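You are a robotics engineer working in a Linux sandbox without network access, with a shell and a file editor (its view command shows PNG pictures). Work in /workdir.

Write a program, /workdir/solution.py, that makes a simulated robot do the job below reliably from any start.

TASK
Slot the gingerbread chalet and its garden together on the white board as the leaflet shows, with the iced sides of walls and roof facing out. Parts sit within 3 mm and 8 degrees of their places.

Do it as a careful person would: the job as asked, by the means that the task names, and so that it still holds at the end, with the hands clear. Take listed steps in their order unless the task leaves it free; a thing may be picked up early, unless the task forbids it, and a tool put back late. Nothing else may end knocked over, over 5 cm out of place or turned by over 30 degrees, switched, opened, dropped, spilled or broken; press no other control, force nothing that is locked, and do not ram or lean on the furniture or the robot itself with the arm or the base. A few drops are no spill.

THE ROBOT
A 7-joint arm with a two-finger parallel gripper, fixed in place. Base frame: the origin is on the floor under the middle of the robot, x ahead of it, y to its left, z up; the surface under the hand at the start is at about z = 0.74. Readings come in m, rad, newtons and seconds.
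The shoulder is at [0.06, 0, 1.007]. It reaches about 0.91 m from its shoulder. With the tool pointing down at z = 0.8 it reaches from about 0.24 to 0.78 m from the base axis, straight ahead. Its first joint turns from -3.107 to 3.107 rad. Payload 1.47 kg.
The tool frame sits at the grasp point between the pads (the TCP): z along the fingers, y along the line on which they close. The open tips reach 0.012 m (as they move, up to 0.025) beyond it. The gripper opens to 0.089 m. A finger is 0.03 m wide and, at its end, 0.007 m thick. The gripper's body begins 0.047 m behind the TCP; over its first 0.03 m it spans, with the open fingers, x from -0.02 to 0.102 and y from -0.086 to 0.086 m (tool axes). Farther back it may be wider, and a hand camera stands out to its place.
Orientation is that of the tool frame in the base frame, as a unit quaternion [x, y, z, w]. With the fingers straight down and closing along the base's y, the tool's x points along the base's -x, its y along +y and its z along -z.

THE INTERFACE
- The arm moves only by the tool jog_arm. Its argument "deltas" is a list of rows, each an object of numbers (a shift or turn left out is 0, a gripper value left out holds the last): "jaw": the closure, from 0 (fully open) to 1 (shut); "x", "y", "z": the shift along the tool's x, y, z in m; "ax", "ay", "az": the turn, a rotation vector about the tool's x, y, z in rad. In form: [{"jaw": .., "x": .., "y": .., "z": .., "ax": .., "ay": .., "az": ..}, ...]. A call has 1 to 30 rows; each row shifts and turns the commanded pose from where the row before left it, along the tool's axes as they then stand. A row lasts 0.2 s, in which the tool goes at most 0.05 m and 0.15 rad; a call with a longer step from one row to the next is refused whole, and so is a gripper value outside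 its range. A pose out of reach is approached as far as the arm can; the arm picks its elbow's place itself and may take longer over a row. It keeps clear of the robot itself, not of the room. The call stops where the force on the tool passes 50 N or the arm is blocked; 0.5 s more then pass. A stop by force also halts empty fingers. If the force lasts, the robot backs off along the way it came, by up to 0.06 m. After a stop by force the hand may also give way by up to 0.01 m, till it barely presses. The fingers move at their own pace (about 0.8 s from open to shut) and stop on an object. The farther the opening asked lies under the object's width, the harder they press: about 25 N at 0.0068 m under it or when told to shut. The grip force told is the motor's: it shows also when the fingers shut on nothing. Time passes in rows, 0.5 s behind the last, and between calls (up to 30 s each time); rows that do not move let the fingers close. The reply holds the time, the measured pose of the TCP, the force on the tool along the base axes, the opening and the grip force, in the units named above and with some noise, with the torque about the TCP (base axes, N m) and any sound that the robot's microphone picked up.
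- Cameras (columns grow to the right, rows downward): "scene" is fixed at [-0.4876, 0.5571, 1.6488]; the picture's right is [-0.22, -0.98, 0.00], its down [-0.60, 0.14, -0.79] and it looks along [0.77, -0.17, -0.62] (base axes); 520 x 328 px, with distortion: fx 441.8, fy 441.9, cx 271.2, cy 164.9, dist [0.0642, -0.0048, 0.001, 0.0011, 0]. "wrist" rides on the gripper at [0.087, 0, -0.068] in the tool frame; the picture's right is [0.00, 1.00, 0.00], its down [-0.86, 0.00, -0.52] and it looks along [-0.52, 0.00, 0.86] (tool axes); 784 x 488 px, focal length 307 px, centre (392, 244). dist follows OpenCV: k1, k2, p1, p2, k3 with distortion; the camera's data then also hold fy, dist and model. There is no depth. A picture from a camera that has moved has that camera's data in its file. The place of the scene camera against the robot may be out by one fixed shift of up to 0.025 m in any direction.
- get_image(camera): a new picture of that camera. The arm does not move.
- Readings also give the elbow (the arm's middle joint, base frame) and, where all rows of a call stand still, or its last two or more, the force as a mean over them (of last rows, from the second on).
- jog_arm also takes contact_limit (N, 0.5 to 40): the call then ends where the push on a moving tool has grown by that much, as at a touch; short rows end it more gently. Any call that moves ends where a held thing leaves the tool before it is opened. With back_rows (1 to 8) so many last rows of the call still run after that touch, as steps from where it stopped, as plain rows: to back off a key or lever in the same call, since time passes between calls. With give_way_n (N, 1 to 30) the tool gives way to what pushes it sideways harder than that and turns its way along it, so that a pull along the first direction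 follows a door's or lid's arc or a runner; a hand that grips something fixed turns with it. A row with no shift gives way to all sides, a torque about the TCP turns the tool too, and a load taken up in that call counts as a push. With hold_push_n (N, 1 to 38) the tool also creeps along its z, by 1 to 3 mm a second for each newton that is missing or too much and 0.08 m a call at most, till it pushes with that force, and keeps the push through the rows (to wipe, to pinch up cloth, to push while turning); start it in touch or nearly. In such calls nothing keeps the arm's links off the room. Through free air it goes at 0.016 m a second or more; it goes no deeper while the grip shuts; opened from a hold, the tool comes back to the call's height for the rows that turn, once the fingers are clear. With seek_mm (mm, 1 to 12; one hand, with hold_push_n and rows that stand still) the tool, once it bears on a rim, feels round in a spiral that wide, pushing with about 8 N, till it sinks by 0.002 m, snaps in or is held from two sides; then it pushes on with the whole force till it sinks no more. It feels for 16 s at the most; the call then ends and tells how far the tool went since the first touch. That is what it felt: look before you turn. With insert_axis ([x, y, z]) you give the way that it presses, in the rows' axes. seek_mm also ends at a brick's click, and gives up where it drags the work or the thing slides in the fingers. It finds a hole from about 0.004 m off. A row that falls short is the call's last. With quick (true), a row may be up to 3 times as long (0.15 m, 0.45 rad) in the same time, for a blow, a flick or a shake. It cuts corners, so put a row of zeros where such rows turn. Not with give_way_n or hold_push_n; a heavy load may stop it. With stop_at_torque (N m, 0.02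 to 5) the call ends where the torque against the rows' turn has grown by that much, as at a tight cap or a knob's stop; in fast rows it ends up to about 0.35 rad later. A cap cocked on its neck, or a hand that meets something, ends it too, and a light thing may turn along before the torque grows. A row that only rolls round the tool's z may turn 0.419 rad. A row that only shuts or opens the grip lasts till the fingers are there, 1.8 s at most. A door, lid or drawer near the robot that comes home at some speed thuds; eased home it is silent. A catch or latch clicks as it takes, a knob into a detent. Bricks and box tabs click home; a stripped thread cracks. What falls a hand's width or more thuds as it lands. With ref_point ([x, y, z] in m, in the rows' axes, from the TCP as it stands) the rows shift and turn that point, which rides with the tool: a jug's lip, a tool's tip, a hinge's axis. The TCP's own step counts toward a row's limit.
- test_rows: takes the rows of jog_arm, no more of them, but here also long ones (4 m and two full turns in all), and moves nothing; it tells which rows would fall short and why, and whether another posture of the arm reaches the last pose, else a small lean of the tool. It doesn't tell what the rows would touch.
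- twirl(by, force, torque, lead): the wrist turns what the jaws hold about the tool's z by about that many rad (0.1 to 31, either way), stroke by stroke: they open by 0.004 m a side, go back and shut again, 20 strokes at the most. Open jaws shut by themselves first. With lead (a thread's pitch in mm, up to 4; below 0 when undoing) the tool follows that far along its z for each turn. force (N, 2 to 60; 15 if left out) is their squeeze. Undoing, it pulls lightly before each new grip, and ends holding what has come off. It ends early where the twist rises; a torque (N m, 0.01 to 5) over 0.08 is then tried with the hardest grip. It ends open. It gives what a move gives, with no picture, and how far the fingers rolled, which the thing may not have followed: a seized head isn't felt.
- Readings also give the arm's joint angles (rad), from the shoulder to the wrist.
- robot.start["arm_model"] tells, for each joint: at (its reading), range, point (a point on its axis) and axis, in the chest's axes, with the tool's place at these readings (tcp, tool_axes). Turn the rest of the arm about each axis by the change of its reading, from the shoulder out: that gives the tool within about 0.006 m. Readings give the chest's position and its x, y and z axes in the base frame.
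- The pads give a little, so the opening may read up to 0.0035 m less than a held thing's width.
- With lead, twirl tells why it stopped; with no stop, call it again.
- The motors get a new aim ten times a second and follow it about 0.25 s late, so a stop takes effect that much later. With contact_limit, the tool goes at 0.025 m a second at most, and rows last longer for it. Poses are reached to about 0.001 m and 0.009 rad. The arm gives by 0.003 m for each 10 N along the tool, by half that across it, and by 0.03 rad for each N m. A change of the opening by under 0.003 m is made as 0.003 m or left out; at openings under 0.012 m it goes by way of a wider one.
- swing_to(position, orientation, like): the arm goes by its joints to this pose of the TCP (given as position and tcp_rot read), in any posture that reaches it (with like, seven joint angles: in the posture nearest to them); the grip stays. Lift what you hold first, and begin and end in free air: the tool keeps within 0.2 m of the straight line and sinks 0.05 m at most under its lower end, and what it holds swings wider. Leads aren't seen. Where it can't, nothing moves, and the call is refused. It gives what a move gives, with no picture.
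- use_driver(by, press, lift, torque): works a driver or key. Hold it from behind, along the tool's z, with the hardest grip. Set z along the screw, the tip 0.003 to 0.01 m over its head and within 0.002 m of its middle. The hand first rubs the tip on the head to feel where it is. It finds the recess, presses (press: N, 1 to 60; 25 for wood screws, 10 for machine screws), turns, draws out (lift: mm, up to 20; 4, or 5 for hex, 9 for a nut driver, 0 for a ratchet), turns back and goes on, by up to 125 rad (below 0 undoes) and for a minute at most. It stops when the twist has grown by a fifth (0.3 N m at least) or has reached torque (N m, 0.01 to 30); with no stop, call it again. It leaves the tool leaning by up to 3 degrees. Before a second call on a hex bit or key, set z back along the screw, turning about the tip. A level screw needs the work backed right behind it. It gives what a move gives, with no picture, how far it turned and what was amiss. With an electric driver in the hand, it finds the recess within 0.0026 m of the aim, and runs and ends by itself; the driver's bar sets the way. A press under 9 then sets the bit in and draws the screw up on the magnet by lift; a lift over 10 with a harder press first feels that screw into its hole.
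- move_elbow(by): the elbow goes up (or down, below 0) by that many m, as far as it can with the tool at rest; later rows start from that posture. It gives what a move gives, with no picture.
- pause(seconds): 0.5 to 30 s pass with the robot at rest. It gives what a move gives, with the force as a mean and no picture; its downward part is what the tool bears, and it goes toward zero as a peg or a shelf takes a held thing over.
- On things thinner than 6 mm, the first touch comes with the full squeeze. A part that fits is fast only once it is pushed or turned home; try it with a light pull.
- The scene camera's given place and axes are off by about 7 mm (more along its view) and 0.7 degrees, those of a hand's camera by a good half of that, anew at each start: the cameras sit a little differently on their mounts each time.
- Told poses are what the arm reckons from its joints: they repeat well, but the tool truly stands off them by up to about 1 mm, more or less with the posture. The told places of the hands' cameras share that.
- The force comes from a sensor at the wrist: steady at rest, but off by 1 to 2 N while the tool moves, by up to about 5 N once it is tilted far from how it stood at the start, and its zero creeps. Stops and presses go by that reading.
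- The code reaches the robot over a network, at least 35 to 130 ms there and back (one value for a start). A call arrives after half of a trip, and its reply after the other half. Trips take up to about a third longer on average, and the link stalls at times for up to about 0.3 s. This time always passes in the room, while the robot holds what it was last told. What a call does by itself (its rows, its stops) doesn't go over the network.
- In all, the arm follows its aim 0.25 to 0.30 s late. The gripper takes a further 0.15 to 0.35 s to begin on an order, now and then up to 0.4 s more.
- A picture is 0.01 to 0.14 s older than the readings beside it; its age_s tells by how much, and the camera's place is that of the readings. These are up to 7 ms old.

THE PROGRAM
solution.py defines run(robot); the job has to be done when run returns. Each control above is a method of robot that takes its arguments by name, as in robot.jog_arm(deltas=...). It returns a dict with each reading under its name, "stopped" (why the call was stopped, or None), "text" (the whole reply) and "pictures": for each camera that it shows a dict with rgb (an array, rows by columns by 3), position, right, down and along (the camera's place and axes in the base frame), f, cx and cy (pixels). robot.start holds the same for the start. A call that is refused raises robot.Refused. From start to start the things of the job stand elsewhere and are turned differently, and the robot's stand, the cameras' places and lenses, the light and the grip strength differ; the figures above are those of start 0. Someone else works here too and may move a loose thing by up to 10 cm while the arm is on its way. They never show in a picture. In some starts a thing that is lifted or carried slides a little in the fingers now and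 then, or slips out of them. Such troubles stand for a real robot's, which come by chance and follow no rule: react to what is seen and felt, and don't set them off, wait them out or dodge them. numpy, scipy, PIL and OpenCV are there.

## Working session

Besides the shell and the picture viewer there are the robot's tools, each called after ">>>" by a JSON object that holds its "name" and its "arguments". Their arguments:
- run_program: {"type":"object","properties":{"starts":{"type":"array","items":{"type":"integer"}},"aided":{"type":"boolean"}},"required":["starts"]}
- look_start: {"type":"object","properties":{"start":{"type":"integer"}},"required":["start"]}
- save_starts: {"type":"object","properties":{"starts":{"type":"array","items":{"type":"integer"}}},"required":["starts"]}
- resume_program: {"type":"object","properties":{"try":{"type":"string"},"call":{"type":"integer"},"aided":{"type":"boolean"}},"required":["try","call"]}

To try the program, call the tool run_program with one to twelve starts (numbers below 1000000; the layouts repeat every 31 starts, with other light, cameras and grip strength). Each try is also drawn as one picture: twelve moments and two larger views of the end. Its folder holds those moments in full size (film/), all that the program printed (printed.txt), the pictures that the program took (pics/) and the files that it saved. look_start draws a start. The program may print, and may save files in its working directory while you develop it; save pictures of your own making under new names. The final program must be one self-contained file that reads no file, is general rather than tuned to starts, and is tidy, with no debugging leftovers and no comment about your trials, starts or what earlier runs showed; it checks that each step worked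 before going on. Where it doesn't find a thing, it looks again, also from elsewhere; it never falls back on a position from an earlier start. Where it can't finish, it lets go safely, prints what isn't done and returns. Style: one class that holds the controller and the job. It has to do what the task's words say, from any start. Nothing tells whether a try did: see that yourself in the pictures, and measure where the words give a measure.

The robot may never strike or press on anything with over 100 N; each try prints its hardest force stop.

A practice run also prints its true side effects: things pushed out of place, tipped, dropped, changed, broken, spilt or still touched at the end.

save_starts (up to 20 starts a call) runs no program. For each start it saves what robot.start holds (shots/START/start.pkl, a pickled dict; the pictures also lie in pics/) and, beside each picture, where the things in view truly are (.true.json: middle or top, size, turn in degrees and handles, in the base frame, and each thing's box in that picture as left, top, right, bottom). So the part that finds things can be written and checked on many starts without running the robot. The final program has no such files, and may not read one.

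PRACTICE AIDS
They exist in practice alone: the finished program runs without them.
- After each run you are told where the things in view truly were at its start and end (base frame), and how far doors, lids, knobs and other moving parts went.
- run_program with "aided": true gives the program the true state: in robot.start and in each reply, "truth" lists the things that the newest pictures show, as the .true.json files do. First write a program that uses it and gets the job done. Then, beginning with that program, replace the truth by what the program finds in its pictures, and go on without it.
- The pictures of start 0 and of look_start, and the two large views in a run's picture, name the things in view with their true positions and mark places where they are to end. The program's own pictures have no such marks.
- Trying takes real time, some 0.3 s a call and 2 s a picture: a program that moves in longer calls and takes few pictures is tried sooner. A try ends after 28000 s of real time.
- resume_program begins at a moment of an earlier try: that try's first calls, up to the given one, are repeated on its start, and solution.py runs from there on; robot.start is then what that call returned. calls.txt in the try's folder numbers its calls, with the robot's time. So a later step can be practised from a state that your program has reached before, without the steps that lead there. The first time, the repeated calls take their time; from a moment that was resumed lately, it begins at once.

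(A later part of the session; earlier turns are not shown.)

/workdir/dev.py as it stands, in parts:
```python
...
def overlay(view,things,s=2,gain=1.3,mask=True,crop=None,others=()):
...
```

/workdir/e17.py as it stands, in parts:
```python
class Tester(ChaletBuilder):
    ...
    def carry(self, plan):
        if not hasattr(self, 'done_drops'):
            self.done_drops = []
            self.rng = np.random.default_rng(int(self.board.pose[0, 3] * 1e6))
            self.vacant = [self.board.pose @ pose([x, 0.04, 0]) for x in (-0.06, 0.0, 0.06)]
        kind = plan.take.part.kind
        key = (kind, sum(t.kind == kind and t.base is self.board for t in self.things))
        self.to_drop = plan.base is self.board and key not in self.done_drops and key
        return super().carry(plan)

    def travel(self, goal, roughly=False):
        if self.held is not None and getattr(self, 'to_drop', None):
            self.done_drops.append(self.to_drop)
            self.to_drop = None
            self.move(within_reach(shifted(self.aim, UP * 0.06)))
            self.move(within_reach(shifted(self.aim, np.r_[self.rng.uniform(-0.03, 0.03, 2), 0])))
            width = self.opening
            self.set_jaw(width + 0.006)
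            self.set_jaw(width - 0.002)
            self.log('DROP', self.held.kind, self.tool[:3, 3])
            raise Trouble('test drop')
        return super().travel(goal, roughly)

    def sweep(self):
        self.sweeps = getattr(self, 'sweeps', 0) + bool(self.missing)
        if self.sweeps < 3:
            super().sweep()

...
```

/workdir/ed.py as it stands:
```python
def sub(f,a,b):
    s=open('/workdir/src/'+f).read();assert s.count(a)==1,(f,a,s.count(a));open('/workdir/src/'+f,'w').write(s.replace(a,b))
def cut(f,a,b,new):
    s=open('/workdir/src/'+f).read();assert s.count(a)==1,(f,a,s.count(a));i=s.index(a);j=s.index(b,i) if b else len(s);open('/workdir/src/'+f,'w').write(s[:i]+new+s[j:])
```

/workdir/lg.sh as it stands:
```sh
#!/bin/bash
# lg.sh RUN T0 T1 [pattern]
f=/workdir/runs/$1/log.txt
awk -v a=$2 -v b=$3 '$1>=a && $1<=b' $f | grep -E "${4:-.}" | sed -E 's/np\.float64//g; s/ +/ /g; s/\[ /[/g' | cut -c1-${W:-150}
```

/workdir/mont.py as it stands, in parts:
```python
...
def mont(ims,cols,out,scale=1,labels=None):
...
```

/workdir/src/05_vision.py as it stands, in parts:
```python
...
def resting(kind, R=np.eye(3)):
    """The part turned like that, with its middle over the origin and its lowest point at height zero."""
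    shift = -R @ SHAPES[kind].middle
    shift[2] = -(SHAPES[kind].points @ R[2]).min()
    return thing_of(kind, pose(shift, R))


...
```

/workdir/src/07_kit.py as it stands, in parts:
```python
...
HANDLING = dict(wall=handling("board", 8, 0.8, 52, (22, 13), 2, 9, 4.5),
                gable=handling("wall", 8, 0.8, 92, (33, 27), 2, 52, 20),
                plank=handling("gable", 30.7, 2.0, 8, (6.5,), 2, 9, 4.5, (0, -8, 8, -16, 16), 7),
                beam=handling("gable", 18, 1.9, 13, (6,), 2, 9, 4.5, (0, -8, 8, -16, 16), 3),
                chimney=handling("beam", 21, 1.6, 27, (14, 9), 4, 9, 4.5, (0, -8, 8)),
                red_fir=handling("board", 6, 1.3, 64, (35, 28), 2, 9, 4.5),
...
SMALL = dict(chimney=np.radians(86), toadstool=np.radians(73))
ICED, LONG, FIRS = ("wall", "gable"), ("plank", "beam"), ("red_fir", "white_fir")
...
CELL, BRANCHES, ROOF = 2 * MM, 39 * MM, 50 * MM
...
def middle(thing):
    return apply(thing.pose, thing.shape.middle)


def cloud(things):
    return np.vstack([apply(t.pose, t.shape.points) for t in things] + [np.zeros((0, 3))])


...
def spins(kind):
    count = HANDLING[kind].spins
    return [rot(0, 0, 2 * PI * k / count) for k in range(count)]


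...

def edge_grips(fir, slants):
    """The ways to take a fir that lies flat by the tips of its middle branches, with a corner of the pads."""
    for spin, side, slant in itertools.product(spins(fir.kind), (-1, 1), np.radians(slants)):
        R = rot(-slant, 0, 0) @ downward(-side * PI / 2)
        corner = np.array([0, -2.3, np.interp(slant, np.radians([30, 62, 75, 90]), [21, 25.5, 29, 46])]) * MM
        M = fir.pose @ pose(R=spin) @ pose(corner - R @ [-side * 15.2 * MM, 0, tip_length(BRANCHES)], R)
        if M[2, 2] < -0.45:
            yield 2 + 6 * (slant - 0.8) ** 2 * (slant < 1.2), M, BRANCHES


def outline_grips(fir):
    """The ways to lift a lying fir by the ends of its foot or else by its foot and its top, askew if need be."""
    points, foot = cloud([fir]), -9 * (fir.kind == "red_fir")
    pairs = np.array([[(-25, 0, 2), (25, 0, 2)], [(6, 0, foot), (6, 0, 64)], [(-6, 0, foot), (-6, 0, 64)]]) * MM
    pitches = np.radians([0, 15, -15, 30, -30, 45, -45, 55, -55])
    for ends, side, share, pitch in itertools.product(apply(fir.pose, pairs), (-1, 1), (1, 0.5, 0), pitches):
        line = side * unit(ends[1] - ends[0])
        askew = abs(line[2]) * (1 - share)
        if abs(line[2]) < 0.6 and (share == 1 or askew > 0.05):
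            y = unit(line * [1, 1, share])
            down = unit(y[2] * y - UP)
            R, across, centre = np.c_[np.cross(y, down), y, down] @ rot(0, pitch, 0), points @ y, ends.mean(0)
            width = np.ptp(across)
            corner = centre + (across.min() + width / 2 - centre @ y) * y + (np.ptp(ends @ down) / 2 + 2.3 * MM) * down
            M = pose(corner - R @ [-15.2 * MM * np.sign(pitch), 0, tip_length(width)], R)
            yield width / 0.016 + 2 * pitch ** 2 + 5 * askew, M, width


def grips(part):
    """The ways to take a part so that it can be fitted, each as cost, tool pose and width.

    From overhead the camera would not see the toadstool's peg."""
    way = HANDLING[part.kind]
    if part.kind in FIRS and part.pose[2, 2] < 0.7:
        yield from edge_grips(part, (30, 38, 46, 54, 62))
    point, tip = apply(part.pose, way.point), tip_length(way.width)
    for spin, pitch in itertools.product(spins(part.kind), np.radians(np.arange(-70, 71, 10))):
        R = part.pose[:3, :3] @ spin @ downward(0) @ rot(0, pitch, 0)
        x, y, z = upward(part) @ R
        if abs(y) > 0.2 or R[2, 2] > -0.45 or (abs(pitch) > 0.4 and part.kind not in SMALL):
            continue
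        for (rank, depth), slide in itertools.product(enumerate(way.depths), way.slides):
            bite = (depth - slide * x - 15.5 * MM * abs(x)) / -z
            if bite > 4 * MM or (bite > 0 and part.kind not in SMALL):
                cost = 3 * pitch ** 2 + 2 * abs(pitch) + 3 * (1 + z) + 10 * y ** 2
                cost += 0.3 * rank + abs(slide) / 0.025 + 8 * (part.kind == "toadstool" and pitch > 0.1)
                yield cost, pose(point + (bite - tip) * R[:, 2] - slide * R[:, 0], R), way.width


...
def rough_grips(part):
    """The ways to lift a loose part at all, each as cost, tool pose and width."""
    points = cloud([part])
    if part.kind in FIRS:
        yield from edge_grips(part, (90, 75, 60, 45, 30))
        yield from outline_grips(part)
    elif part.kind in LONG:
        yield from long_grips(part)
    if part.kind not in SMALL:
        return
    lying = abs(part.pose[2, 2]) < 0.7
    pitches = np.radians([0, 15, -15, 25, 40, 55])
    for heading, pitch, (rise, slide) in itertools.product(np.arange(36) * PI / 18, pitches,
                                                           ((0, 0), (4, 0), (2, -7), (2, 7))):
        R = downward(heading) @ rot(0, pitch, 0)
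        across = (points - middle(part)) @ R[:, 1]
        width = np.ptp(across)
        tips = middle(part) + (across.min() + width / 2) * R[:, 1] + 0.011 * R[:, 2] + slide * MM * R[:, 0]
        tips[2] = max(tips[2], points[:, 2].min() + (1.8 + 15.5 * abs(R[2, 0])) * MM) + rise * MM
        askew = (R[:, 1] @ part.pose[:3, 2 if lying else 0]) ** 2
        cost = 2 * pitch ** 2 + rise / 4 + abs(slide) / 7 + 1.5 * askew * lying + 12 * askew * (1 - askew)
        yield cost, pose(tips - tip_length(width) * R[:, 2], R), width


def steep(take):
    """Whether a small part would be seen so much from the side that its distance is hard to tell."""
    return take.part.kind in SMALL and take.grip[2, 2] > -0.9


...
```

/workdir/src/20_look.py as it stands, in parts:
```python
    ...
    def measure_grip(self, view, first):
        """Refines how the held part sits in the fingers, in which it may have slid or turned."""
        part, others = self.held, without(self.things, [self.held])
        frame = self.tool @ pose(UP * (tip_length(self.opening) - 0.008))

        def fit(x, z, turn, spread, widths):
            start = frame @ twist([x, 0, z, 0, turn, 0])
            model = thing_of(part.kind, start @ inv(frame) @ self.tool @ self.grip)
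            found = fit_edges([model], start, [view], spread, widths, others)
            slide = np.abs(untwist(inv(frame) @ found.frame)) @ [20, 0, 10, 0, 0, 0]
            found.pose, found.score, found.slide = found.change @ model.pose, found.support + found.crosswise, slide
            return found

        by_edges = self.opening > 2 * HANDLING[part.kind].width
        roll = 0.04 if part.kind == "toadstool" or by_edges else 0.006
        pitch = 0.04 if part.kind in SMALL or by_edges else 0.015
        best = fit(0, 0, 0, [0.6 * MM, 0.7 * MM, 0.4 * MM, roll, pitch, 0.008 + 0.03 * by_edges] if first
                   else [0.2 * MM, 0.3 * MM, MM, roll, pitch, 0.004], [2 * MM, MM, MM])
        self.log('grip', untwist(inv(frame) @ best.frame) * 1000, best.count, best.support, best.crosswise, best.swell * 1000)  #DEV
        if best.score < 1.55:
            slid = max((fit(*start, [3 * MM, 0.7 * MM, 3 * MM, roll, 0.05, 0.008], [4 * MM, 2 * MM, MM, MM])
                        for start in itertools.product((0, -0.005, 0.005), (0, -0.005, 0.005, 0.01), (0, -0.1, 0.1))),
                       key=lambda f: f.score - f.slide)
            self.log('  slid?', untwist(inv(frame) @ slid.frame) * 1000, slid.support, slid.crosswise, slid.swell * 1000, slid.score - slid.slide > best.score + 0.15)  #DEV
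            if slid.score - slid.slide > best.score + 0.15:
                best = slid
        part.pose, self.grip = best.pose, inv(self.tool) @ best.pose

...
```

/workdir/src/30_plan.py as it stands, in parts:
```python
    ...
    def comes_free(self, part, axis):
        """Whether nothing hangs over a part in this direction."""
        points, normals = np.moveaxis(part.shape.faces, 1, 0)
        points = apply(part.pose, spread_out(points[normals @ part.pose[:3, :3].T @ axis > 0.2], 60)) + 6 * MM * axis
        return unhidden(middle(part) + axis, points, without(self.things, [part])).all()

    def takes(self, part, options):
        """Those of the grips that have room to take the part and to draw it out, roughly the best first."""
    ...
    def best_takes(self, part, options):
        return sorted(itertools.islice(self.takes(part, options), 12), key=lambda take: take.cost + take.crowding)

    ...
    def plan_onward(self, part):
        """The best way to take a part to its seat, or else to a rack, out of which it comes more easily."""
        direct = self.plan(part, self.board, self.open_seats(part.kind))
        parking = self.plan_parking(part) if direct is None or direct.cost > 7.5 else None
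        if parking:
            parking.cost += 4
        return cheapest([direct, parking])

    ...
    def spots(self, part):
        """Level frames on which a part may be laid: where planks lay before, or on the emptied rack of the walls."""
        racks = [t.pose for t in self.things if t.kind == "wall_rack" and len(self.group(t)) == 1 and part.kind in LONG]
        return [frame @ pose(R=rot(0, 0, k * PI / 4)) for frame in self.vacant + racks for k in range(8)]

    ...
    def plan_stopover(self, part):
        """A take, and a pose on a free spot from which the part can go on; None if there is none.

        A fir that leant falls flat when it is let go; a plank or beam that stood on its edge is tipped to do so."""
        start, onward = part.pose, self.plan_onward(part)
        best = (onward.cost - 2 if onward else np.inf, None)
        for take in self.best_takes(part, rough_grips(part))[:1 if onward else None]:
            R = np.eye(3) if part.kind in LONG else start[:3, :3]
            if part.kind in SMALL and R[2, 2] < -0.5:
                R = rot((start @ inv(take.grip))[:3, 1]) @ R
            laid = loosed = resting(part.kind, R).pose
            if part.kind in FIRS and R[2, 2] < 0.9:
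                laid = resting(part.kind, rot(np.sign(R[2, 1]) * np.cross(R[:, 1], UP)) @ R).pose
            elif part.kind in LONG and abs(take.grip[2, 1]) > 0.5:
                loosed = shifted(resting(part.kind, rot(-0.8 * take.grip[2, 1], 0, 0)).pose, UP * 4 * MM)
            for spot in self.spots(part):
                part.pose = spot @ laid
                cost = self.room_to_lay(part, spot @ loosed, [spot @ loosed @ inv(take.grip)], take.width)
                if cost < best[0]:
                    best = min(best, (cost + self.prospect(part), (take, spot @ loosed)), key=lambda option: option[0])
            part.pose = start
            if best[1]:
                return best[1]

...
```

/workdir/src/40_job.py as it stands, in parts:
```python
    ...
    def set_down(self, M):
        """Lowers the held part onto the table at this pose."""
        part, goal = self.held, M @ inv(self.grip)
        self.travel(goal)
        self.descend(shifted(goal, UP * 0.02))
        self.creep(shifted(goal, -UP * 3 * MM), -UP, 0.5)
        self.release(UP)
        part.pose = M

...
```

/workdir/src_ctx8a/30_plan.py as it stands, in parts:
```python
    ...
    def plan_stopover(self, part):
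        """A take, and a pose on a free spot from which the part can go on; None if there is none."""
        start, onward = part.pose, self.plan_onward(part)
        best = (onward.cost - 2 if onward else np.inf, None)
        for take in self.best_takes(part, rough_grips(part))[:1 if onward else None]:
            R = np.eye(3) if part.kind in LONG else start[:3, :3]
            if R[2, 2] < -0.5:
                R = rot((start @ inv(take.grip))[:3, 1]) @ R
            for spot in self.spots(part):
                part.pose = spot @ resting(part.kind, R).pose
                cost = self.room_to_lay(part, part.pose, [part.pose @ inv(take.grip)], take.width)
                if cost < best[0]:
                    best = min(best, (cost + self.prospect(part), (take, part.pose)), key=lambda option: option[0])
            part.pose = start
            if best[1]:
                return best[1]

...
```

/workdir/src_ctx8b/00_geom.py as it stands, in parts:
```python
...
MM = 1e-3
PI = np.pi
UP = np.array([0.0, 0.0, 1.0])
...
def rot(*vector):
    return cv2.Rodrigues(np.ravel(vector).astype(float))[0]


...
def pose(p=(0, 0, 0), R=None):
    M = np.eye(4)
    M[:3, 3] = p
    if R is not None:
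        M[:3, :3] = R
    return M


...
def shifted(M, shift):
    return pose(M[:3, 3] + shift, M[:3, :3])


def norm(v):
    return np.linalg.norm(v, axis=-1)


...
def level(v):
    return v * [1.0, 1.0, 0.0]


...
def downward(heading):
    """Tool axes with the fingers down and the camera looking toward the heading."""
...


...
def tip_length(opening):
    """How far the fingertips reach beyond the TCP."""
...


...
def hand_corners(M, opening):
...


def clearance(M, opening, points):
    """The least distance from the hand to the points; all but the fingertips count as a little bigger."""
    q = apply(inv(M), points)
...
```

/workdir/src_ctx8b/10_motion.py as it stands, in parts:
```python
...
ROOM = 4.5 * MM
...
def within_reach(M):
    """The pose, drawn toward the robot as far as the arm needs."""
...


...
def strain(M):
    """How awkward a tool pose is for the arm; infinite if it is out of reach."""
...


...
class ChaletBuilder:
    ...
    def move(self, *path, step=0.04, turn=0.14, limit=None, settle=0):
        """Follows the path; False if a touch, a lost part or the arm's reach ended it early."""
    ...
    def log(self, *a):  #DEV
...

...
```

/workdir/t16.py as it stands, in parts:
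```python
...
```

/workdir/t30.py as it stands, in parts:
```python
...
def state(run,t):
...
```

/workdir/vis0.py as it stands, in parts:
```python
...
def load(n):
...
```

```bash
cd /workdir && cat > /tmp/p.py <<'E'
exec(open('/workdir/ed.py').read())
cut('07_kit.py','def edge_grips(fir, slants):','def outline_grips','''def branch_grips(fir):
    """The ways to take a lying fir by the tips of its middle branches; best are those that can stand it up."""
    for spin, side, slant in itertools.product(spins(fir.kind), (-1, 1), np.radians([30, 38, 46, 54, 62, 75, 90])):
        R = rot(-slant, 0, 0) @ downward(-side * PI / 2)
        corner = np.array([0, -2.3, np.interp(slant, np.radians([30, 62, 75, 90]), [21, 25.5, 29, 46])]) * MM
        M = fir.pose @ pose(R=spin) @ pose(corner - R @ [-side * 15.2 * MM, 0, tip_length(BRANCHES)], R)
        if M[2, 2] < -0.45:
            yield 6 * (slant - 0.8) ** 2 if slant < 1.2 else 8, M, BRANCHES


''')
sub('07_kit.py','yield width / 0.016 + 2 * pitch','yield 6 + width / 0.016 + 2 * pitch')
sub('07_kit.py','''    if part.kind in FIRS and part.pose[2, 2] < 0.7:
        yield from edge_grips(part, (30, 38, 46, 54, 62))
''','')
sub('07_kit.py','yield from edge_grips(part, (90, 75, 60, 45, 30))','yield from branch_grips(part)')
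sub('07_kit.py','''def steep(take):''','''def laying(take):
    """The pose over a free spot in which a part is let go, and the one in which it then stays.

    A fir is stood up if the grip allows, or else falls flat; so does a plank or beam that is tipped off its edge."""
    kind, R = take.part.kind, take.part.pose[:3, :3]
    if kind in LONG and abs(take.grip[2, 1]) > 0.5:
        return shifted(resting(kind, rot(-0.8 * take.grip[2, 1], 0, 0)).pose, UP * 4 * MM), resting(kind).pose
    if kind in LONG or (kind in FIRS and take.width == BRANCHES and take.grip[2, 2] < -0.45):
        R = np.eye(3)
    elif kind in FIRS:
        return resting(kind, R).pose, resting(kind, rot(np.sign(R[2, 1]) * np.cross(R[:, 1], UP)) @ R).pose
    elif R[2, 2] < -0.5:
        R = rot(R @ take.grip[1, :3]) @ R
    return resting(kind, R).pose, resting(kind, R).pose


def steep(take):''')
cut('30_plan.py','''        """A take, and a pose on a free spot from which''','''            for spot in self.spots(part):
                part.pose''','''        """A take, and a pose on a free spot from which the part can go on; None if there is none."""
        start, onward = part.pose, self.plan_onward(part)
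        best = (onward.cost - 2 if onward else np.inf, None)
        for take in self.best_takes(part, rough_grips(part))[:1 if onward else None]:
            loosed, laid = laying(take)
''')
sub('20_look.py','''        by_edges = self.opening > 2 * HANDLING[part.kind].width
        roll = 0.04 if part.kind == "toadstool" or by_edges else 0.006
        pitch = 0.04 if part.kind in SMALL or by_edges else 0.015
''','''        roll = 0.04 if part.kind == "toadstool" else 0.006
        pitch = 0.04 if part.kind in SMALL else 0.015
''')
sub('20_look.py','0.008 + 0.03 * by_edges]','0.008]')
sub('40_job.py','''"""Lowers the held part onto the table at this pose."""''','''"""Lowers the held part onto the table at this pose and lets it go."""''')
s=open('/workdir/e17.py').read()
s=s.replace("(-0.06, 0.0, 0.06)","(-0.09, 0.0, 0.09)").replace("            width = self.opening\n","            self.move(within_reach(self.aim @ pose(R=rot(self.rng.choice([-0.3, 0.3]), 0, 0))))\n            width = self.opening\n").replace("self.sweeps < 3","self.sweeps < 9")
open('/workdir/e17.py','w').write(s)
E
python /tmp/p.py
./exp.sh e17.py; (python t31.py 0 2 4 6 8 10 12 > /tmp/a1.txt 2>&1 &  python t31.py 1 3 5 7 9 11 13 > /tmp/a2.txt 2>&1; wait); cat /tmp/a1.txt /tmp/a2.txt | sed -E 's/ r0.*\|//; s/STOP:re/S/g' | cut -c1-130
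```

```text
0/0: S 11.7+0.0/w73/p20 laid77 hand20 S 0.1+0.0/w39/p36 laid0 hand54 . [1s]
0/1: S 0.7+0.2/w39/p52 laid0 hand38 . [0s]
0/2: S 8.7+0.0/w39/p32 laid77 hand32 S 0.1+0.0/w39/p52 laid0 hand38 . [1s]
2/0: FAIL [0s]
2/1: S 31.5+1.4/w50/p55 laid105 hand55 S 0.1+0.0/w39/p52 laid0 hand38 . [1s]
2/2: S 10.7+0.0/w73/p21 laid76 hand21 S 0.1+0.0/w39/p52 laid0 hand38 . [1s]
4/0: S 10.4+0.9/w50/p15 laid90 hand15 S 0.1+0.0/w39/p52 laid0 hand38 . [1s]
4/1: S 11.7+0.0/w73/p33 laid104 hand33 S 0.1+0.0/w39/p36 laid0 hand54 . [1s]
4/2: S 12.0+0.0/w73/p15 laid90 hand15 S 0.4+0.0/w39/p36 laid0 hand54 . [1s]
6/0: S 9.0+0.3/w39/p32 laid118 hand32 S 0.1+0.0/w39/p52 laid0 hand38 . [1s]
6/1: S 9.1+0.0/w50/p15 laid104 hand15 S 0.1+0.0/w39/p52 laid0 hand38 . [2s]
6/2: S 14.1+1.5/w74/p17 laid104 hand17 S 0.1+0.0/w39/p36 laid0 hand54 . [1s]
8/0: S 9.9+0.5/w50/p21 laid118 hand21 S 0.1+0.0/w39/p52 laid0 hand38 . [1s]
8/1: S 8.1+1.2/w39 laid90 hand0 S 0.1+0.0/w39/p52 laid0 hand38 . [1s]
8/2: S 11.2+0.0/w50/p15 laid90 hand15 S 0.1+0.0/w39/p52 laid0 hand38 . [1s]
10/0: S 9.9+0.0/w50/p15 laid104 hand15 S 0.1+0.0/w39/p52 laid0 hand38 . [2s]
10/1: S 9.5+1.0/w50/p15 laid105 hand15 S 0.1+0.0/w39/p52 laid0 hand38 . [1s]
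10/2: S 9.0+0.0/w39/p21 laid76 hand21 S 0.1+0.0/w39/p52 laid0 hand38 . [2s]
12/0: S 11.7+0.0/w73/p15 laid90 hand15 S 0.3+0.0/w39/p52 laid0 hand38 . [1s]
12/1: S 10.8+0.0/w73/p21 laid76 hand21 S 8.0+0.0/w39 laid90 hand0 S 0.1+0.0/w39/p52 laid0 hand38 . [3s]
12/2: S 8.8+1.3/w39/p15 laid76 hand15 S 0.1+0.0/w39/p52 laid0 hand38 . [2s]
1/0: S 11.5+0.4/w73/p15 laid90 hand15 S 0.1+0.0/w39/p36 laid0 hand54 . [2s]
1/1: S 10.6+0.0/w73/p14 laid104 hand14 S 0.1+0.0/w39/p52 laid0 hand38 . [1s]
1/2: DRAG:re 120/l10 S 8.6+0.0/w39 laid90 hand0 S 0.1+0.0/w39/p52 laid0 hand38 . [4s]
3/0: S 9.1+0.0/w50/p15 laid104 hand15 S 8.0+0.0/w39 laid90 hand0 S 0.1+0.0/w39/p52 laid0 hand38 . [3s]
3/1: S 11.7+0.0/w73/p20 laid77 hand20 S 0.3+0.0/w39/p36 laid0 hand54 . [2s]
3/2: FAIL [0s]
5/0: S 9.1+0.0/w39 laid90 hand0 S 0.1+0.0/w39/p52 laid0 hand38 . [1s]
5/1: S 10.2+0.0/w50/p33 laid104 hand33 S 0.3+0.0/w39/p52 laid0 hand38 . [1s]
5/2: S 11.1+0.0/w50/p17 laid104 hand17 S 0.1+0.0/w39/p52 laid0 hand38 . [1s]
7/0: S 8.3+1.4/w39/p15 laid75 hand15 S 0.1+0.0/w39/p52 laid0 hand38 . [1s]
7/1: S 8.0+0.0/w39 laid90 hand0 S 0.1+0.0/w39/p52 laid0 hand38 . [1s]
7/2: S 8.7+1.2/w39 laid90 hand0 S 0.1+0.0/w39/p52 laid0 hand38 . [1s]
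9/0: FAIL [0s]
9/1: FAIL [1s]
9/2: S 40.2+0.5/w50/p55 laid118 hand55 S 0.4+0.0/w39/p52 laid0 hand38 . [1s]
11/0: FAIL [0s]
11/1: S 0.5+0.0/w39 laid0 hand62 . [0s]
11/2: S 0.1+0.6/w39/p52 laid0 hand38 . [0s]
13/0: S 0.9+0.1/w39/p46 laid0 hand38 . [0s]
13/1: S 10.1+0.0/w50/p30 laid75 hand30 S 0.1+0.0/w39/p52 laid0 hand38 . [2s]
13/2: FAIL [0s]
```

>>> {"name": "run_program", "arguments": {"starts": [2,5,10,11], "aided": true}}

```text
start 2: the program ran to its end; ended at 1218 s after 607 calls; force stops 0; side effects: none; picture: runs/034_start2/film.png
truly, at the start (base frame, m): gingerbread board middle [0.433, 0.282, 0.748], turned 32.0 degrees; gingerbread side wall middle [0.259, 0.441, 0.783], turned -44.0 degrees; gingerbread gable middle [0.322, 0.506, 0.798], turned -44.0 degrees; gingerbread side wall middle [0.291, 0.474, 0.783], turned -44.0 degrees; gingerbread gable middle [0.353, 0.538, 0.798], turned -44.0 degrees; gingerbread roof plank middle [0.552, 0.012, 0.744], turned 27.0 degrees; gingerbread roof plank middle [0.73, 0.251, 0.744], turned 110.0 degrees; gingerbread roof plank middle [0.605, 0.138, 0.744], turned -142.0 degrees; gingerbread roof plank middle [0.65, 0.185, 0.744], turned 41.0 degrees; sugar ridge beam middle [0.848, 0.19, 0.746], turned -161.0 degrees; red-dotted fir half middle [0.459, 0.564, 0.789], turned -47.0 degrees; white-dotted fir half middle [0.506, 0.512, 0.784], turned -47.0 degrees; red-dotted fir half middle [0.554, 0.461, 0.789], turned -47.0 degrees; white-dotted fir half middle [0.601, 0.409, 0.784], turned -47.0 degrees; gingerbread chimney middle [0.566, 0.1, 0.759], turned 141.0 degrees; marzipan toadstool middle [0.442, 0.067, 0.759], turned -26.0 degrees
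truly, at the end (base frame, m): gingerbread board middle [0.433, 0.282, 0.748], turned 32.0 degrees; gingerbread side wall middle [0.259, 0.441, 0.783], turned -44.0 degrees; gingerbread gable middle [0.322, 0.506, 0.798], turned -44.0 degrees; gingerbread side wall middle [0.291, 0.474, 0.783], turned -44.0 degrees; gingerbread gable middle [0.353, 0.538, 0.798], turned -44.0 degrees; gingerbread roof plank middle [0.552, 0.012, 0.744], turned 27.0 degrees; gingerbread roof plank middle [0.73, 0.251, 0.744], turned 110.0 degrees; gingerbread roof plank middle [0.605, 0.138, 0.744], turned -142.0 degrees; gingerbread roof plank middle [0.65, 0.185, 0.744], turned 41.0 degrees; sugar ridge beam middle [0.848, 0.19, 0.746], turned -161.0 degrees; red-dotted fir half middle [0.549, 0.282, 0.774], turned -148.0 degrees; white-dotted fir half middle [0.506, 0.512, 0.784], turned -47.0 degrees; red-dotted fir half middle [0.384, 0.178, 0.783], turned -148.0 degrees; white-dotted fir half middle [0.601, 0.409, 0.784], turned -47.0 degrees; marzipan toadstool middle [0.442, 0.067, 0.759], turned -26.0 degrees; wall holder middle [0.306, 0.49, 0.751], turned -44.0 degrees
test drop
test drop
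the red_fir is not where it was
the red_fir is not where it was
the red_fir is not where it was
no red_fir is in sight
not done: red-dotted fir halves, white-dotted fir halves

start 5: the program ran to its end; ended at 597 s after 316 calls; force stops 0; side effects: none; picture: runs/034_start5/film.png
truly, at the start (base frame, m): gingerbread board middle [0.315, 0.336, 0.748], turned -48.0 degrees; gingerbread side wall middle [0.075, 0.482, 0.783], turned -46.0 degrees; gingerbread gable middle [0.14, 0.544, 0.798], turned -46.0 degrees; gingerbread side wall middle [0.108, 0.513, 0.783], turned -46.0 degrees; gingerbread gable middle [0.173, 0.575, 0.798], turned -46.0 degrees; gingerbread roof plank middle [0.398, 0.08, 0.744], turned -152.0 degrees; gingerbread roof plank middle [0.465, 0.114, 0.744], turned 42.0 degrees; gingerbread roof plank middle [0.499, 0.173, 0.744], turned 49.0 degrees; gingerbread roof plank middle [0.535, 0.231, 0.744], turned 43.0 degrees; sugar ridge beam middle [0.676, 0.245, 0.746], turned -16.0 degrees; red-dotted fir half middle [0.278, 0.632, 0.789], turned -45.0 degrees; white-dotted fir half middle [0.327, 0.583, 0.784], turned -45.0 degrees; red-dotted fir half middle [0.377, 0.533, 0.789], turned -45.0 degrees; white-dotted fir half middle [0.426, 0.483, 0.784], turned -45.0 degrees; gingerbread chimney middle [0.562, 0.262, 0.759], turned 9.0 degrees; marzipan toadstool middle [0.343, 0.646, 0.759], turned 14.0 degrees
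truly, at the end (base frame, m): gingerbread board middle [0.315, 0.336, 0.748], turned -48.0 degrees; gingerbread side wall middle [0.075, 0.482, 0.783], turned -46.0 degrees; gingerbread gable middle [0.14, 0.544, 0.798], turned -46.0 degrees; gingerbread side wall middle [0.108, 0.513, 0.783], turned -46.0 degrees; gingerbread gable middle [0.173, 0.575, 0.798], turned -46.0 degrees; gingerbread roof plank middle [0.398, 0.08, 0.744], turned -152.0 degrees; gingerbread roof plank middle [0.465, 0.114, 0.744], turned 42.0 degrees; gingerbread roof plank middle [0.499, 0.173, 0.744], turned 49.0 degrees; gingerbread roof plank middle [0.535, 0.231, 0.744], turned 43.0 degrees; sugar ridge beam middle [0.676, 0.245, 0.746], turned -16.0 degrees; red-dotted fir half middle [0.305, 0.674, 0.756], turned -29.0 degrees; white-dotted fir half middle [0.327, 0.583, 0.784], turned -45.0 degrees; red-dotted fir half middle [0.205, 0.367, 0.784], turned 132.0 degrees; white-dotted fir half middle [0.426, 0.483, 0.784], turned -45.0 degrees; gingerbread chimney middle [0.562, 0.262, 0.759], turned 9.0 degrees; marzipan toadstool middle [0.343, 0.646, 0.759], turned 14.0 degrees
test drop
test drop
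the red_fir is not where it was
the red_fir is not where it was
the red_fir is not where it was
the red_fir is not where it was
the red_fir is not where it was
not done: red-dotted fir halves, white-dotted fir halves

start 10: the program ran to its end; ended at 333 s after 133 calls; force stops 0; side effects: none; picture: runs/034_start10/film.png
truly, at the start (base frame, m): gingerbread board middle [0.394, 0.306, 0.748], turned -43.0 degrees; gingerbread side wall middle [0.139, 0.368, 0.783], turned -36.0 degrees; gingerbread gable middle [0.192, 0.44, 0.798], turned -36.0 degrees; gingerbread side wall middle [0.166, 0.404, 0.783], turned -36.0 degrees; gingerbread gable middle [0.219, 0.477, 0.798], turned -36.0 degrees; gingerbread roof plank middle [0.309, 0.158, 0.744], turned -129.0 degrees; gingerbread roof plank middle [0.498, 0.015, 0.744], turned 19.0 degrees; gingerbread roof plank middle [0.563, 0.082, 0.744], turned 38.0 degrees; gingerbread roof plank middle [0.614, 0.162, 0.744], turned 34.0 degrees; sugar ridge beam middle [0.644, 0.239, 0.746], turned 48.0 degrees; red-dotted fir half middle [0.36, 0.564, 0.789], turned -47.0 degrees; white-dotted fir half middle [0.408, 0.513, 0.784], turned -47.0 degrees; red-dotted fir half middle [0.456, 0.462, 0.789], turned -47.0 degrees; white-dotted fir half middle [0.505, 0.411, 0.784], turned -47.0 degrees; gingerbread chimney middle [0.704, 0.254, 0.759], turned -160.0 degrees; marzipan toadstool middle [0.364, 0.139, 0.759], turned 173.0 degrees
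truly, at the end (base frame, m): gingerbread board middle [0.394, 0.306, 0.748], turned -43.0 degrees; gingerbread side wall middle [0.139, 0.368, 0.783], turned -36.0 degrees; gingerbread gable middle [0.192, 0.44, 0.798], turned -36.0 degrees; gingerbread side wall middle [0.166, 0.404, 0.783], turned -36.0 degrees; gingerbread gable middle [0.219, 0.477, 0.798], turned -36.0 degrees; gingerbread roof plank middle [0.309, 0.158, 0.744], turned -129.0 degrees; gingerbread roof plank middle [0.498, 0.015, 0.744], turned 19.0 degrees; gingerbread roof plank middle [0.563, 0.082, 0.744], turned 38.0 degrees; gingerbread roof plank middle [0.614, 0.162, 0.744], turned 34.0 degrees; sugar ridge beam middle [0.644, 0.239, 0.746], turned 48.0 degrees; red-dotted fir half middle [0.36, 0.564, 0.789], turned -47.0 degrees; white-dotted fir half middle [0.408, 0.514, 0.784], turned -47.0 degrees; red-dotted fir half middle [0.473, 0.504, 0.758], turned -53.0 degrees; white-dotted fir half middle [0.505, 0.411, 0.784], turned -47.0 degrees; gingerbread chimney middle [0.704, 0.254, 0.759], turned -160.0 degrees; marzipan toadstool middle [0.364, 0.139, 0.759], turned 173.0 degrees
test drop
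the red_fir is not where it was
the red_fir is not where it was
the red_fir is not where it was
the red_fir is not where it was
the red_fir is not where it was
the red_fir is not where it was
not done: red-dotted fir halves, white-dotted fir halves

start 11: the program ran to its end; ended at 727 s after 411 calls; force stops 0; side effects: none; picture: runs/034_start11/film.png
truly, at the start (base frame, m): gingerbread board middle [0.364, 0.322, 0.748], turned -45.0 degrees; gingerbread side wall middle [0.135, 0.412, 0.783], turned -48.0 degrees; gingerbread gable middle [0.202, 0.473, 0.798], turned -48.0 degrees; gingerbread side wall middle [0.168, 0.442, 0.783], turned -48.0 degrees; gingerbread gable middle [0.235, 0.503, 0.798], turned -48.0 degrees; gingerbread roof plank middle [0.487, 0.042, 0.744], turned 46.0 degrees; gingerbread roof plank middle [0.646, 0.302, 0.744], turned 137.0 degrees; gingerbread roof plank middle [0.515, 0.156, 0.744], turned 48.0 degrees; gingerbread roof plank middle [0.579, 0.21, 0.744], turned 36.0 degrees; sugar ridge beam middle [0.718, 0.208, 0.746], turned 49.0 degrees; red-dotted fir half middle [0.319, 0.619, 0.789], turned -44.0 degrees; white-dotted fir half middle [0.37, 0.571, 0.784], turned -44.0 degrees; red-dotted fir half middle [0.42, 0.522, 0.789], turned -44.0 degrees; white-dotted fir half middle [0.47, 0.474, 0.784], turned -44.0 degrees; gingerbread chimney middle [0.572, 0.09, 0.759], turned 36.0 degrees; marzipan toadstool middle [0.223, 0.289, 0.759], turned 60.0 degrees
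truly, at the end (base frame, m): gingerbread board middle [0.364, 0.322, 0.748], turned -45.0 degrees; gingerbread side wall middle [0.135, 0.412, 0.783], turned -48.0 degrees; gingerbread gable middle [0.202, 0.473, 0.798], turned -48.0 degrees; gingerbread side wall middle [0.168, 0.442, 0.783], turned -48.0 degrees; gingerbread gable middle [0.235, 0.503, 0.798], turned -48.0 degrees; gingerbread roof plank middle [0.487, 0.042, 0.744], turned 46.0 degrees; gingerbread roof plank middle [0.646, 0.302, 0.744], turned 137.0 degrees; gingerbread roof plank middle [0.515, 0.156, 0.744], turned 48.0 degrees; gingerbread roof plank middle [0.579, 0.21, 0.744], turned 36.0 degrees; sugar ridge beam middle [0.718, 0.208, 0.746], turned 49.0 degrees; red-dotted fir half middle [0.252, 0.346, 0.783], turned 135.0 degrees; white-dotted fir half middle [0.37, 0.571, 0.784], turned -44.0 degrees; red-dotted fir half middle [0.456, 0.288, 0.793], turned -135.0 degrees; white-dotted fir half middle [0.471, 0.474, 0.784], turned -44.0 degrees; gingerbread chimney middle [0.572, 0.09, 0.759], turned 36.0 degrees; marzipan toadstool middle [0.223, 0.289, 0.759], turned 60.0 degrees
test drop
test drop
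the red_fir is not where it was
the red_fir is not where it was
the red_fir is not where it was
the red_fir is not where it was
the red_fir is not where it was
not done: red-dotted fir halves, white-dotted fir halves
```

```bash
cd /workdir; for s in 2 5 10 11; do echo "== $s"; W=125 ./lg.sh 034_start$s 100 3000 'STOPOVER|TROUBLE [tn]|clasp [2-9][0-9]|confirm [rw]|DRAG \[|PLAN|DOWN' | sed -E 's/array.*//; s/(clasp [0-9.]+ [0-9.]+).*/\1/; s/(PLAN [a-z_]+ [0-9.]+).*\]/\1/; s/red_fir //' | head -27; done
```

```text
== 2
107.9 PLAN 0.0 board
130.5 TROUBLE test drop
151.6 confirm 1.41 [0.56 0.48 0.8 ] [-0. -0.05 1. ] err [-0.1 -0.2 -0.3] tilt 3 yaw -45.0 None
151.6 PLAN 0.05 board
219.7 DOWN [0. 0.] -0.65 short 0.0
222.8 PLAN 0.1 board
244.3 TROUBLE test drop
261.4 confirm 1.04 [0.46 0.44 0.76] [-0.26 0.07 0.96] err [13.4 -11.2 2.5] tilt 105 yaw 141.0 None
261.4 STOPOVER None
261.4 TROUBLE the is not where it was
292.8 confirm 0.94 [0.45 0.46 0.78] [-0.3 0.01 0.95] err [-4.5 4.5 20.6] tilt 105 yaw 141.0 None
347.9 confirm 1.13 [0.46 0.44 0.76] [-0.33 0.01 0.95] err [13.1 -10.5 3.3] tilt 105 yaw 141.0 None
347.9 STOPOVER None
347.9 TROUBLE the is not where it was
374.2 confirm 0.89 [0.44 0.46 0.78] [-0.25 0.02 0.97] err [-5.3 5.4 17.9] tilt 105 yaw 141.0 None
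425.6 confirm 0.99 [0.44 0.47 0.77] [-0. 0. 1.] err [-13. 11.1 13.9] tilt 105 yaw 141.0 None
454.9 confirm 0.94 [0.44 0.47 0.78] [-0.34 0.09 0.94] err [-11. 10.8 19.3] tilt 105 yaw 141.0 None
510.6 confirm 1.06 [0.44 0.46 0.77] [-0.26 0.01 0.97] err [-5.7 5.2 16.1] tilt 105 yaw 141.0 None
510.6 PLAN 0.1 board
576.7 DOWN [0. 0.] -1.54 short 0.0
612.8 TROUBLE the is not where it was
631.3 confirm 0.92 [0.56 0.29 0.79] [-0.06 0.02 1. ] err [9.3 5.3 12.7] tilt 105 yaw -148.0 None
669.6 confirm 0.97 [0.55 0.29 0.79] [0.31 0. 0.95] err [5.8 3.2 13.2] tilt 105 yaw -148.0 None
707.6 confirm 0.94 [0.55 0.28 0.77] [0.42 0.04 0.91] err [0.3 0.1 0.8] tilt 105 yaw -148.0 None
733.8 confirm 0.92 [0.55 0.29 0.78] [0.37 0.05 0.93] err [5.2 3.1 9.8] tilt 105 yaw -148.0 None
820.9 confirm 0.75 [0.55 0.28 0.78] [0.31 0.04 0.95] err [-0.6 -0.7 7.8] tilt 105 yaw -148.0 None
847.9 confirm 0.95 [0.55 0.28 0.78] [0.05 0.02 1. ] err [-1.3 -1.1 5.6] tilt 105 yaw -148.0 None
== 5
124.2 TROUBLE test drop
145.7 confirm 1.47 [0.41 0.55 0.76] [-0.01 0.88 -0.48] err [-1.1 -0.3 -0.6] tilt 118 yaw -45.0 None
145.7 STOPOVER ((56.6241994004134), (1.5634139363341766), (0.050000000000000225), 
176.9 clasp 49.3 2.6
244.4 confirm 1.52 [0.35 0.36 0.76] [0. 1. -0.] err [-0.5 0.2 -1. ] tilt 90 yaw 42.0 None
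244.4 STOPOVER ((0.4774964620903971), (1.0432011213277679), 0.039, 
274.9 clasp 47.1 0.0
277.6 clasp 38.4 4.6
337.2 confirm 1.47 [0.29 0.43 0.79] [-0. 0.01 1. ] err [-1.1 -0.7 -0.2] tilt 1 yaw 42.0 None
337.2 PLAN 0.0 board
396.6 DOWN [0. 0.] -0.1 short 0.0
399.9 PLAN 0.0 board
427.6 TROUBLE test drop
445.6 confirm 1.48 [0.3 0.67 0.76] [0.1 0.93 -0.34] err [-1. -0.7 0.2] tilt 110 yaw -29.0 None
445.6 STOPOVER None
445.6 TROUBLE the is not where it was
479.1 confirm 1.48 [0.3 0.67 0.76] [0.09 0.94 -0.34] err [-1.1 -0.6 0.2] tilt 110 yaw -29.0 None
479.1 STOPOVER None
479.1 TROUBLE the is not where it was
514.0 confirm 1.48 [0.3 0.67 0.76] [0.1 0.94 -0.34] err [-1. -0.6 -0.4] tilt 110 yaw -29.0 None
514.0 STOPOVER None
514.0 TROUBLE the is not where it was
547.6 confirm 1.47 [0.3 0.67 0.76] [0.1 0.93 -0.34] err [-1. -0.6 -0. ] tilt 110 yaw -29.0 None
547.6 STOPOVER None
547.6 TROUBLE the is not where it was
581.2 confirm 1.48 [0.3 0.67 0.76] [0.09 0.93 -0.34] err [-1. -0.6 -0.3] tilt 110 yaw -29.0 None
581.2 STOPOVER None
== 10
104.2 PLAN 0.0 board
128.3 TROUBLE test drop
149.8 confirm 1.27 [0.47 0.5 0.76] [-0.07 0.91 -0.42] err [-0.8 -0.8 -0.3] tilt 114 yaw -53.0 None
149.8 STOPOVER None
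149.8 TROUBLE the is not where it was
181.8 confirm 1.33 [0.47 0.5 0.76] [-0.07 0.91 -0.41] err [-1.1 -0.7 0.2] tilt 114 yaw -53.0 None
181.8 STOPOVER None
181.8 TROUBLE the is not where it was
216.1 confirm 1.31 [0.47 0.5 0.76] [-0.08 0.91 -0.41] err [-0.9 -0.7 -0. ] tilt 114 yaw -53.0 None
216.1 STOPOVER None
216.1 TROUBLE the is not where it was
249.9 confirm 1.27 [0.47 0.5 0.76] [-0.08 0.91 -0.41] err [-1.1 -0.8 -0.2] tilt 114 yaw -53.0 None
249.9 STOPOVER None
249.9 TROUBLE the is not where it was
283.9 confirm 1.31 [0.47 0.5 0.76] [-0.07 0.91 -0.41] err [-1.2 -0.7 -0.3] tilt 114 yaw -53.0 None
283.9 STOPOVER None
283.9 TROUBLE the is not where it was
317.4 confirm 1.31 [0.47 0.5 0.76] [-0.07 0.91 -0.41] err [-1.1 -0.8 -0. ] tilt 114 yaw -53.0 None
317.4 STOPOVER None
== 11
125.2 TROUBLE test drop
144.5 confirm 1.4 [0.3 0.57 0.78] [-0.44 -0. 0.9 ] err [1.1 0.1 -0.1] tilt 26 yaw -51.0 None
144.5 PLAN 0.39 board
226.7 DOWN [0. 0.] -0.36 short 0.0
257.3 PLAN 0.0 board
279.2 TROUBLE test drop
301.2 confirm 1.39 [0.4 0.48 0.76] [0.07 0.92 -0.38] err [0.4 -0.4 -0.5] tilt 113 yaw -33.0 None
301.2 STOPOVER ((9.26914515733807), (1.658325724407138), (0.0500000000000001), 
331.0 clasp 49.3 2.4
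382.7 confirm 1.52 [0.39 0.35 0.76] [-0. 1. -0.] err [0.3 -0.5 -0.6] tilt 90 yaw -122.0 None
382.7 STOPOVER ((10.562500000000018), (0.883092713083271), (0.07300000000000027), 
414.6 clasp 72.1 2.1
463.7 confirm 1.52 [0.39 0.35 0.76] [-0. 1. 0.] err [0.5 -0.2 -0.2] tilt 90 yaw -122.0 None
463.7 STOPOVER ((4.8784805092963866e-05), (1.158028306533124), 0.039, 
499.0 clasp 39.4 6.2
552.5 confirm 1.4 [0.46 0.29 0.79] [0. -0. 1.] err [0.8 -0.6 0.1] tilt 0 yaw -135.0 None
552.5 PLAN 0.0 board
572.9 TROUBLE the is not where it was
592.7 confirm 1.43 [0.46 0.29 0.79] [0. -0. 1.] err [0.8 -0.4 -0.1] tilt 0 yaw -135.0 None
592.7 PLAN 0.0 board
611.3 TROUBLE the is not where it was
631.2 confirm 1.42 [0.46 0.29 0.79] [0. -0. 1.] err [0.8 -0.6 0. ] tilt 0 yaw -135.0 None
631.2 PLAN 0.0 board
648.7 TROUBLE the is not where it was
668.4 confirm 1.43 [0.46 0.29 0.79] [0. -0. 1.] err [0.8 -0.5 0.1] tilt 0 yaw -135.0 None
668.4 PLAN 0.0 board
685.0 TROUBLE the is not where it was
```

```bash
cd /workdir && W=120 ./lg.sh 034_start11 552 573 'view|track|EARLY' ; cat > t35.py <<'E'
exec(open('/workdir/t30.py').read().split("if __name__=='__main__':\n    b=state")[0])
from collections import Counter
ims=[]
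for run,t in (('034_start5','00445'),('034_start10','00149')):
    b=state(run,t);f=[t for t in b.things if t.kind=='red_fir' and t.base is None][0]
    o=list(rough_grips(f));around=cloud(b.things)
    reach=[x for x in o if strain(x[1])<np.inf];why=Counter()
    for c,M,w in reach:
        low=hand_corners(M,w+2*ROOM)[:,2]-b.table
        hit=[t.kind if t is not f else 'self' for t in b.things if min(clearance(shifted(M,UP*h),w+2*ROOM,cloud([t])) for h in (0,.015,.04))<MM]
        why[(round(w*1000,-1),'table' if low.min()<.5*MM or low[16:].min()<4*MM else '',*hit)]+=1
    print(run,len(o),'reach',len(reach),'free',b.comes_free(f,UP),'takes',len(list(b.takes(f,o))),dict(why))
    im=np.full((400,400,3),255,np.uint8)
    for t in b.things:
        P=cloud([t])-middle(f)
        for p in P[norm(level(P))<.13]: cv2.circle(im,(int(200-p[1]*1500),int(200-p[0]*1500)),1,(0,0,220) if t is f else (90,90,90),-1)
    ims.append(im)
k=[int(l.split()[2]) for l in open('runs/034_start11/log.txt') if l.split()[1]=='view' and 553<float(l.split()[0])<573]
for kk in k:
    d,v,th=load('034_start11',kk);p=[t for t in th if t.kind=='red_fir' and not t.basekind];ims.append(overlay(v,p,2,1.3,False,(400,400)))
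mont(ims,4,'v/a.png',1)
E
python t35.py
```

```text
552.5 view 52
571.0 view 53
571.0 track red_fir [0.01 0.21 -0.18 2.9 3.6 -7.27] 153 0.94 True
572.9 view 54
572.9 track red_fir [-0.25 -0.5 -0.15 -0.44 0.2 2.81] 152 0.88 False
572.9 track red_fir [-0.26 -0.51 -0.16 -0.47 0.19 2.9 ] 152 0.88 False
034_start5 152 reach 36 free True takes 0 {(np.float64(50.0), '', 'fir_rack', 'toadstool'): 5, (np.float64(50.0), '', 'toadstool'): 1, (np.float64(50.0), '', 'white_fir', 'toadstool'): 3, (np.float64(50.0), '', 'gable', 'white_fir'): 1, (np.float64(50.0), '', 'white_fir', 'fir_rack', 'toadstool'): 1, (np.float64(50.0), '', 'gable', 'white_fir', 'fir_rack', 'toadstool'): 3, (np.float64(50.0), '', 'gable', 'white_fir', 'fir_rack'): 1, (np.float64(50.0), '', 'gable', 'white_fir', 'toadstool'): 1, (np.float64(50.0), 'table', 'gable', 'gable', 'wall_rack', 'white_fir', 'toadstool'): 1, (np.float64(50.0), 'table', 'board', 'wall', 'gable', 'gable', 'wall_rack', 'white_fir', 'fir_rack'): 2, (np.float64(50.0), '', 'gable', 'gable', 'wall_rack', 'white_fir', 'fir_rack', 'toadstool'): 1, (np.float64(70.0), '', 'white_fir', 'fir_rack'): 8, (np.float64(70.0), '', 'white_fir', 'fir_rack', 'toadstool'): 2, (np.float64(70.0), 'table', 'white_fir', 'fir_rack', 'toadstool'): 1, (np.float64(70.0), '', 'fir_rack'): 4, (np.float64(70.0), 'table', 'white_fir', 'fir_rack'): 1}
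034_start10 152 reach 80 free True takes 0 {(np.float64(50.0), '', 'white_fir'): 20, (np.float64(50.0), '', 'board', 'gable', 'white_fir'): 1, (np.float64(50.0), 'table', 'board', 'gable', 'gable', 'wall_rack', 'white_fir'): 1, (np.float64(50.0), '', 'board', 'white_fir'): 1, (np.float64(50.0), 'table', 'board', 'gable', 'wall_rack', 'white_fir'): 1, (np.float64(70.0), 'table', 'white_fir', 'fir_rack'): 10, (np.float64(70.0), 'table', 'board', 'white_fir', 'fir_rack'): 9, (np.float64(70.0), 'table', 'white_fir', 'white_fir', 'fir_rack'): 2, (np.float64(70.0), '', 'white_fir', 'white_fir', 'fir_rack'): 4, (np.float64(70.0), '', 'white_fir', 'fir_rack'): 13, (np.float64(70.0), '', 'board', 'white_fir', 'white_fir', 'fir_rack'): 1, (np.float64(70.0), 'table', 'board', 'white_fir', 'white_fir', 'fir_rack'): 1, (np.float64(70.0), 'table', 'white_fir'): 4, (np.float64(70.0), 'table', 'red_fir', 'fir_rack'): 1, (np.float64(70.0), '', 'red_fir', 'white_fir', 'fir_rack'): 6, (np.float64(70.0), '', 'fir_rack'): 3, (np.float64(70.0), '', 'board', 'white_fir', 'fir_rack'): 1, (np.float64(70.0), 'table', 'fir_rack'): 1}
```

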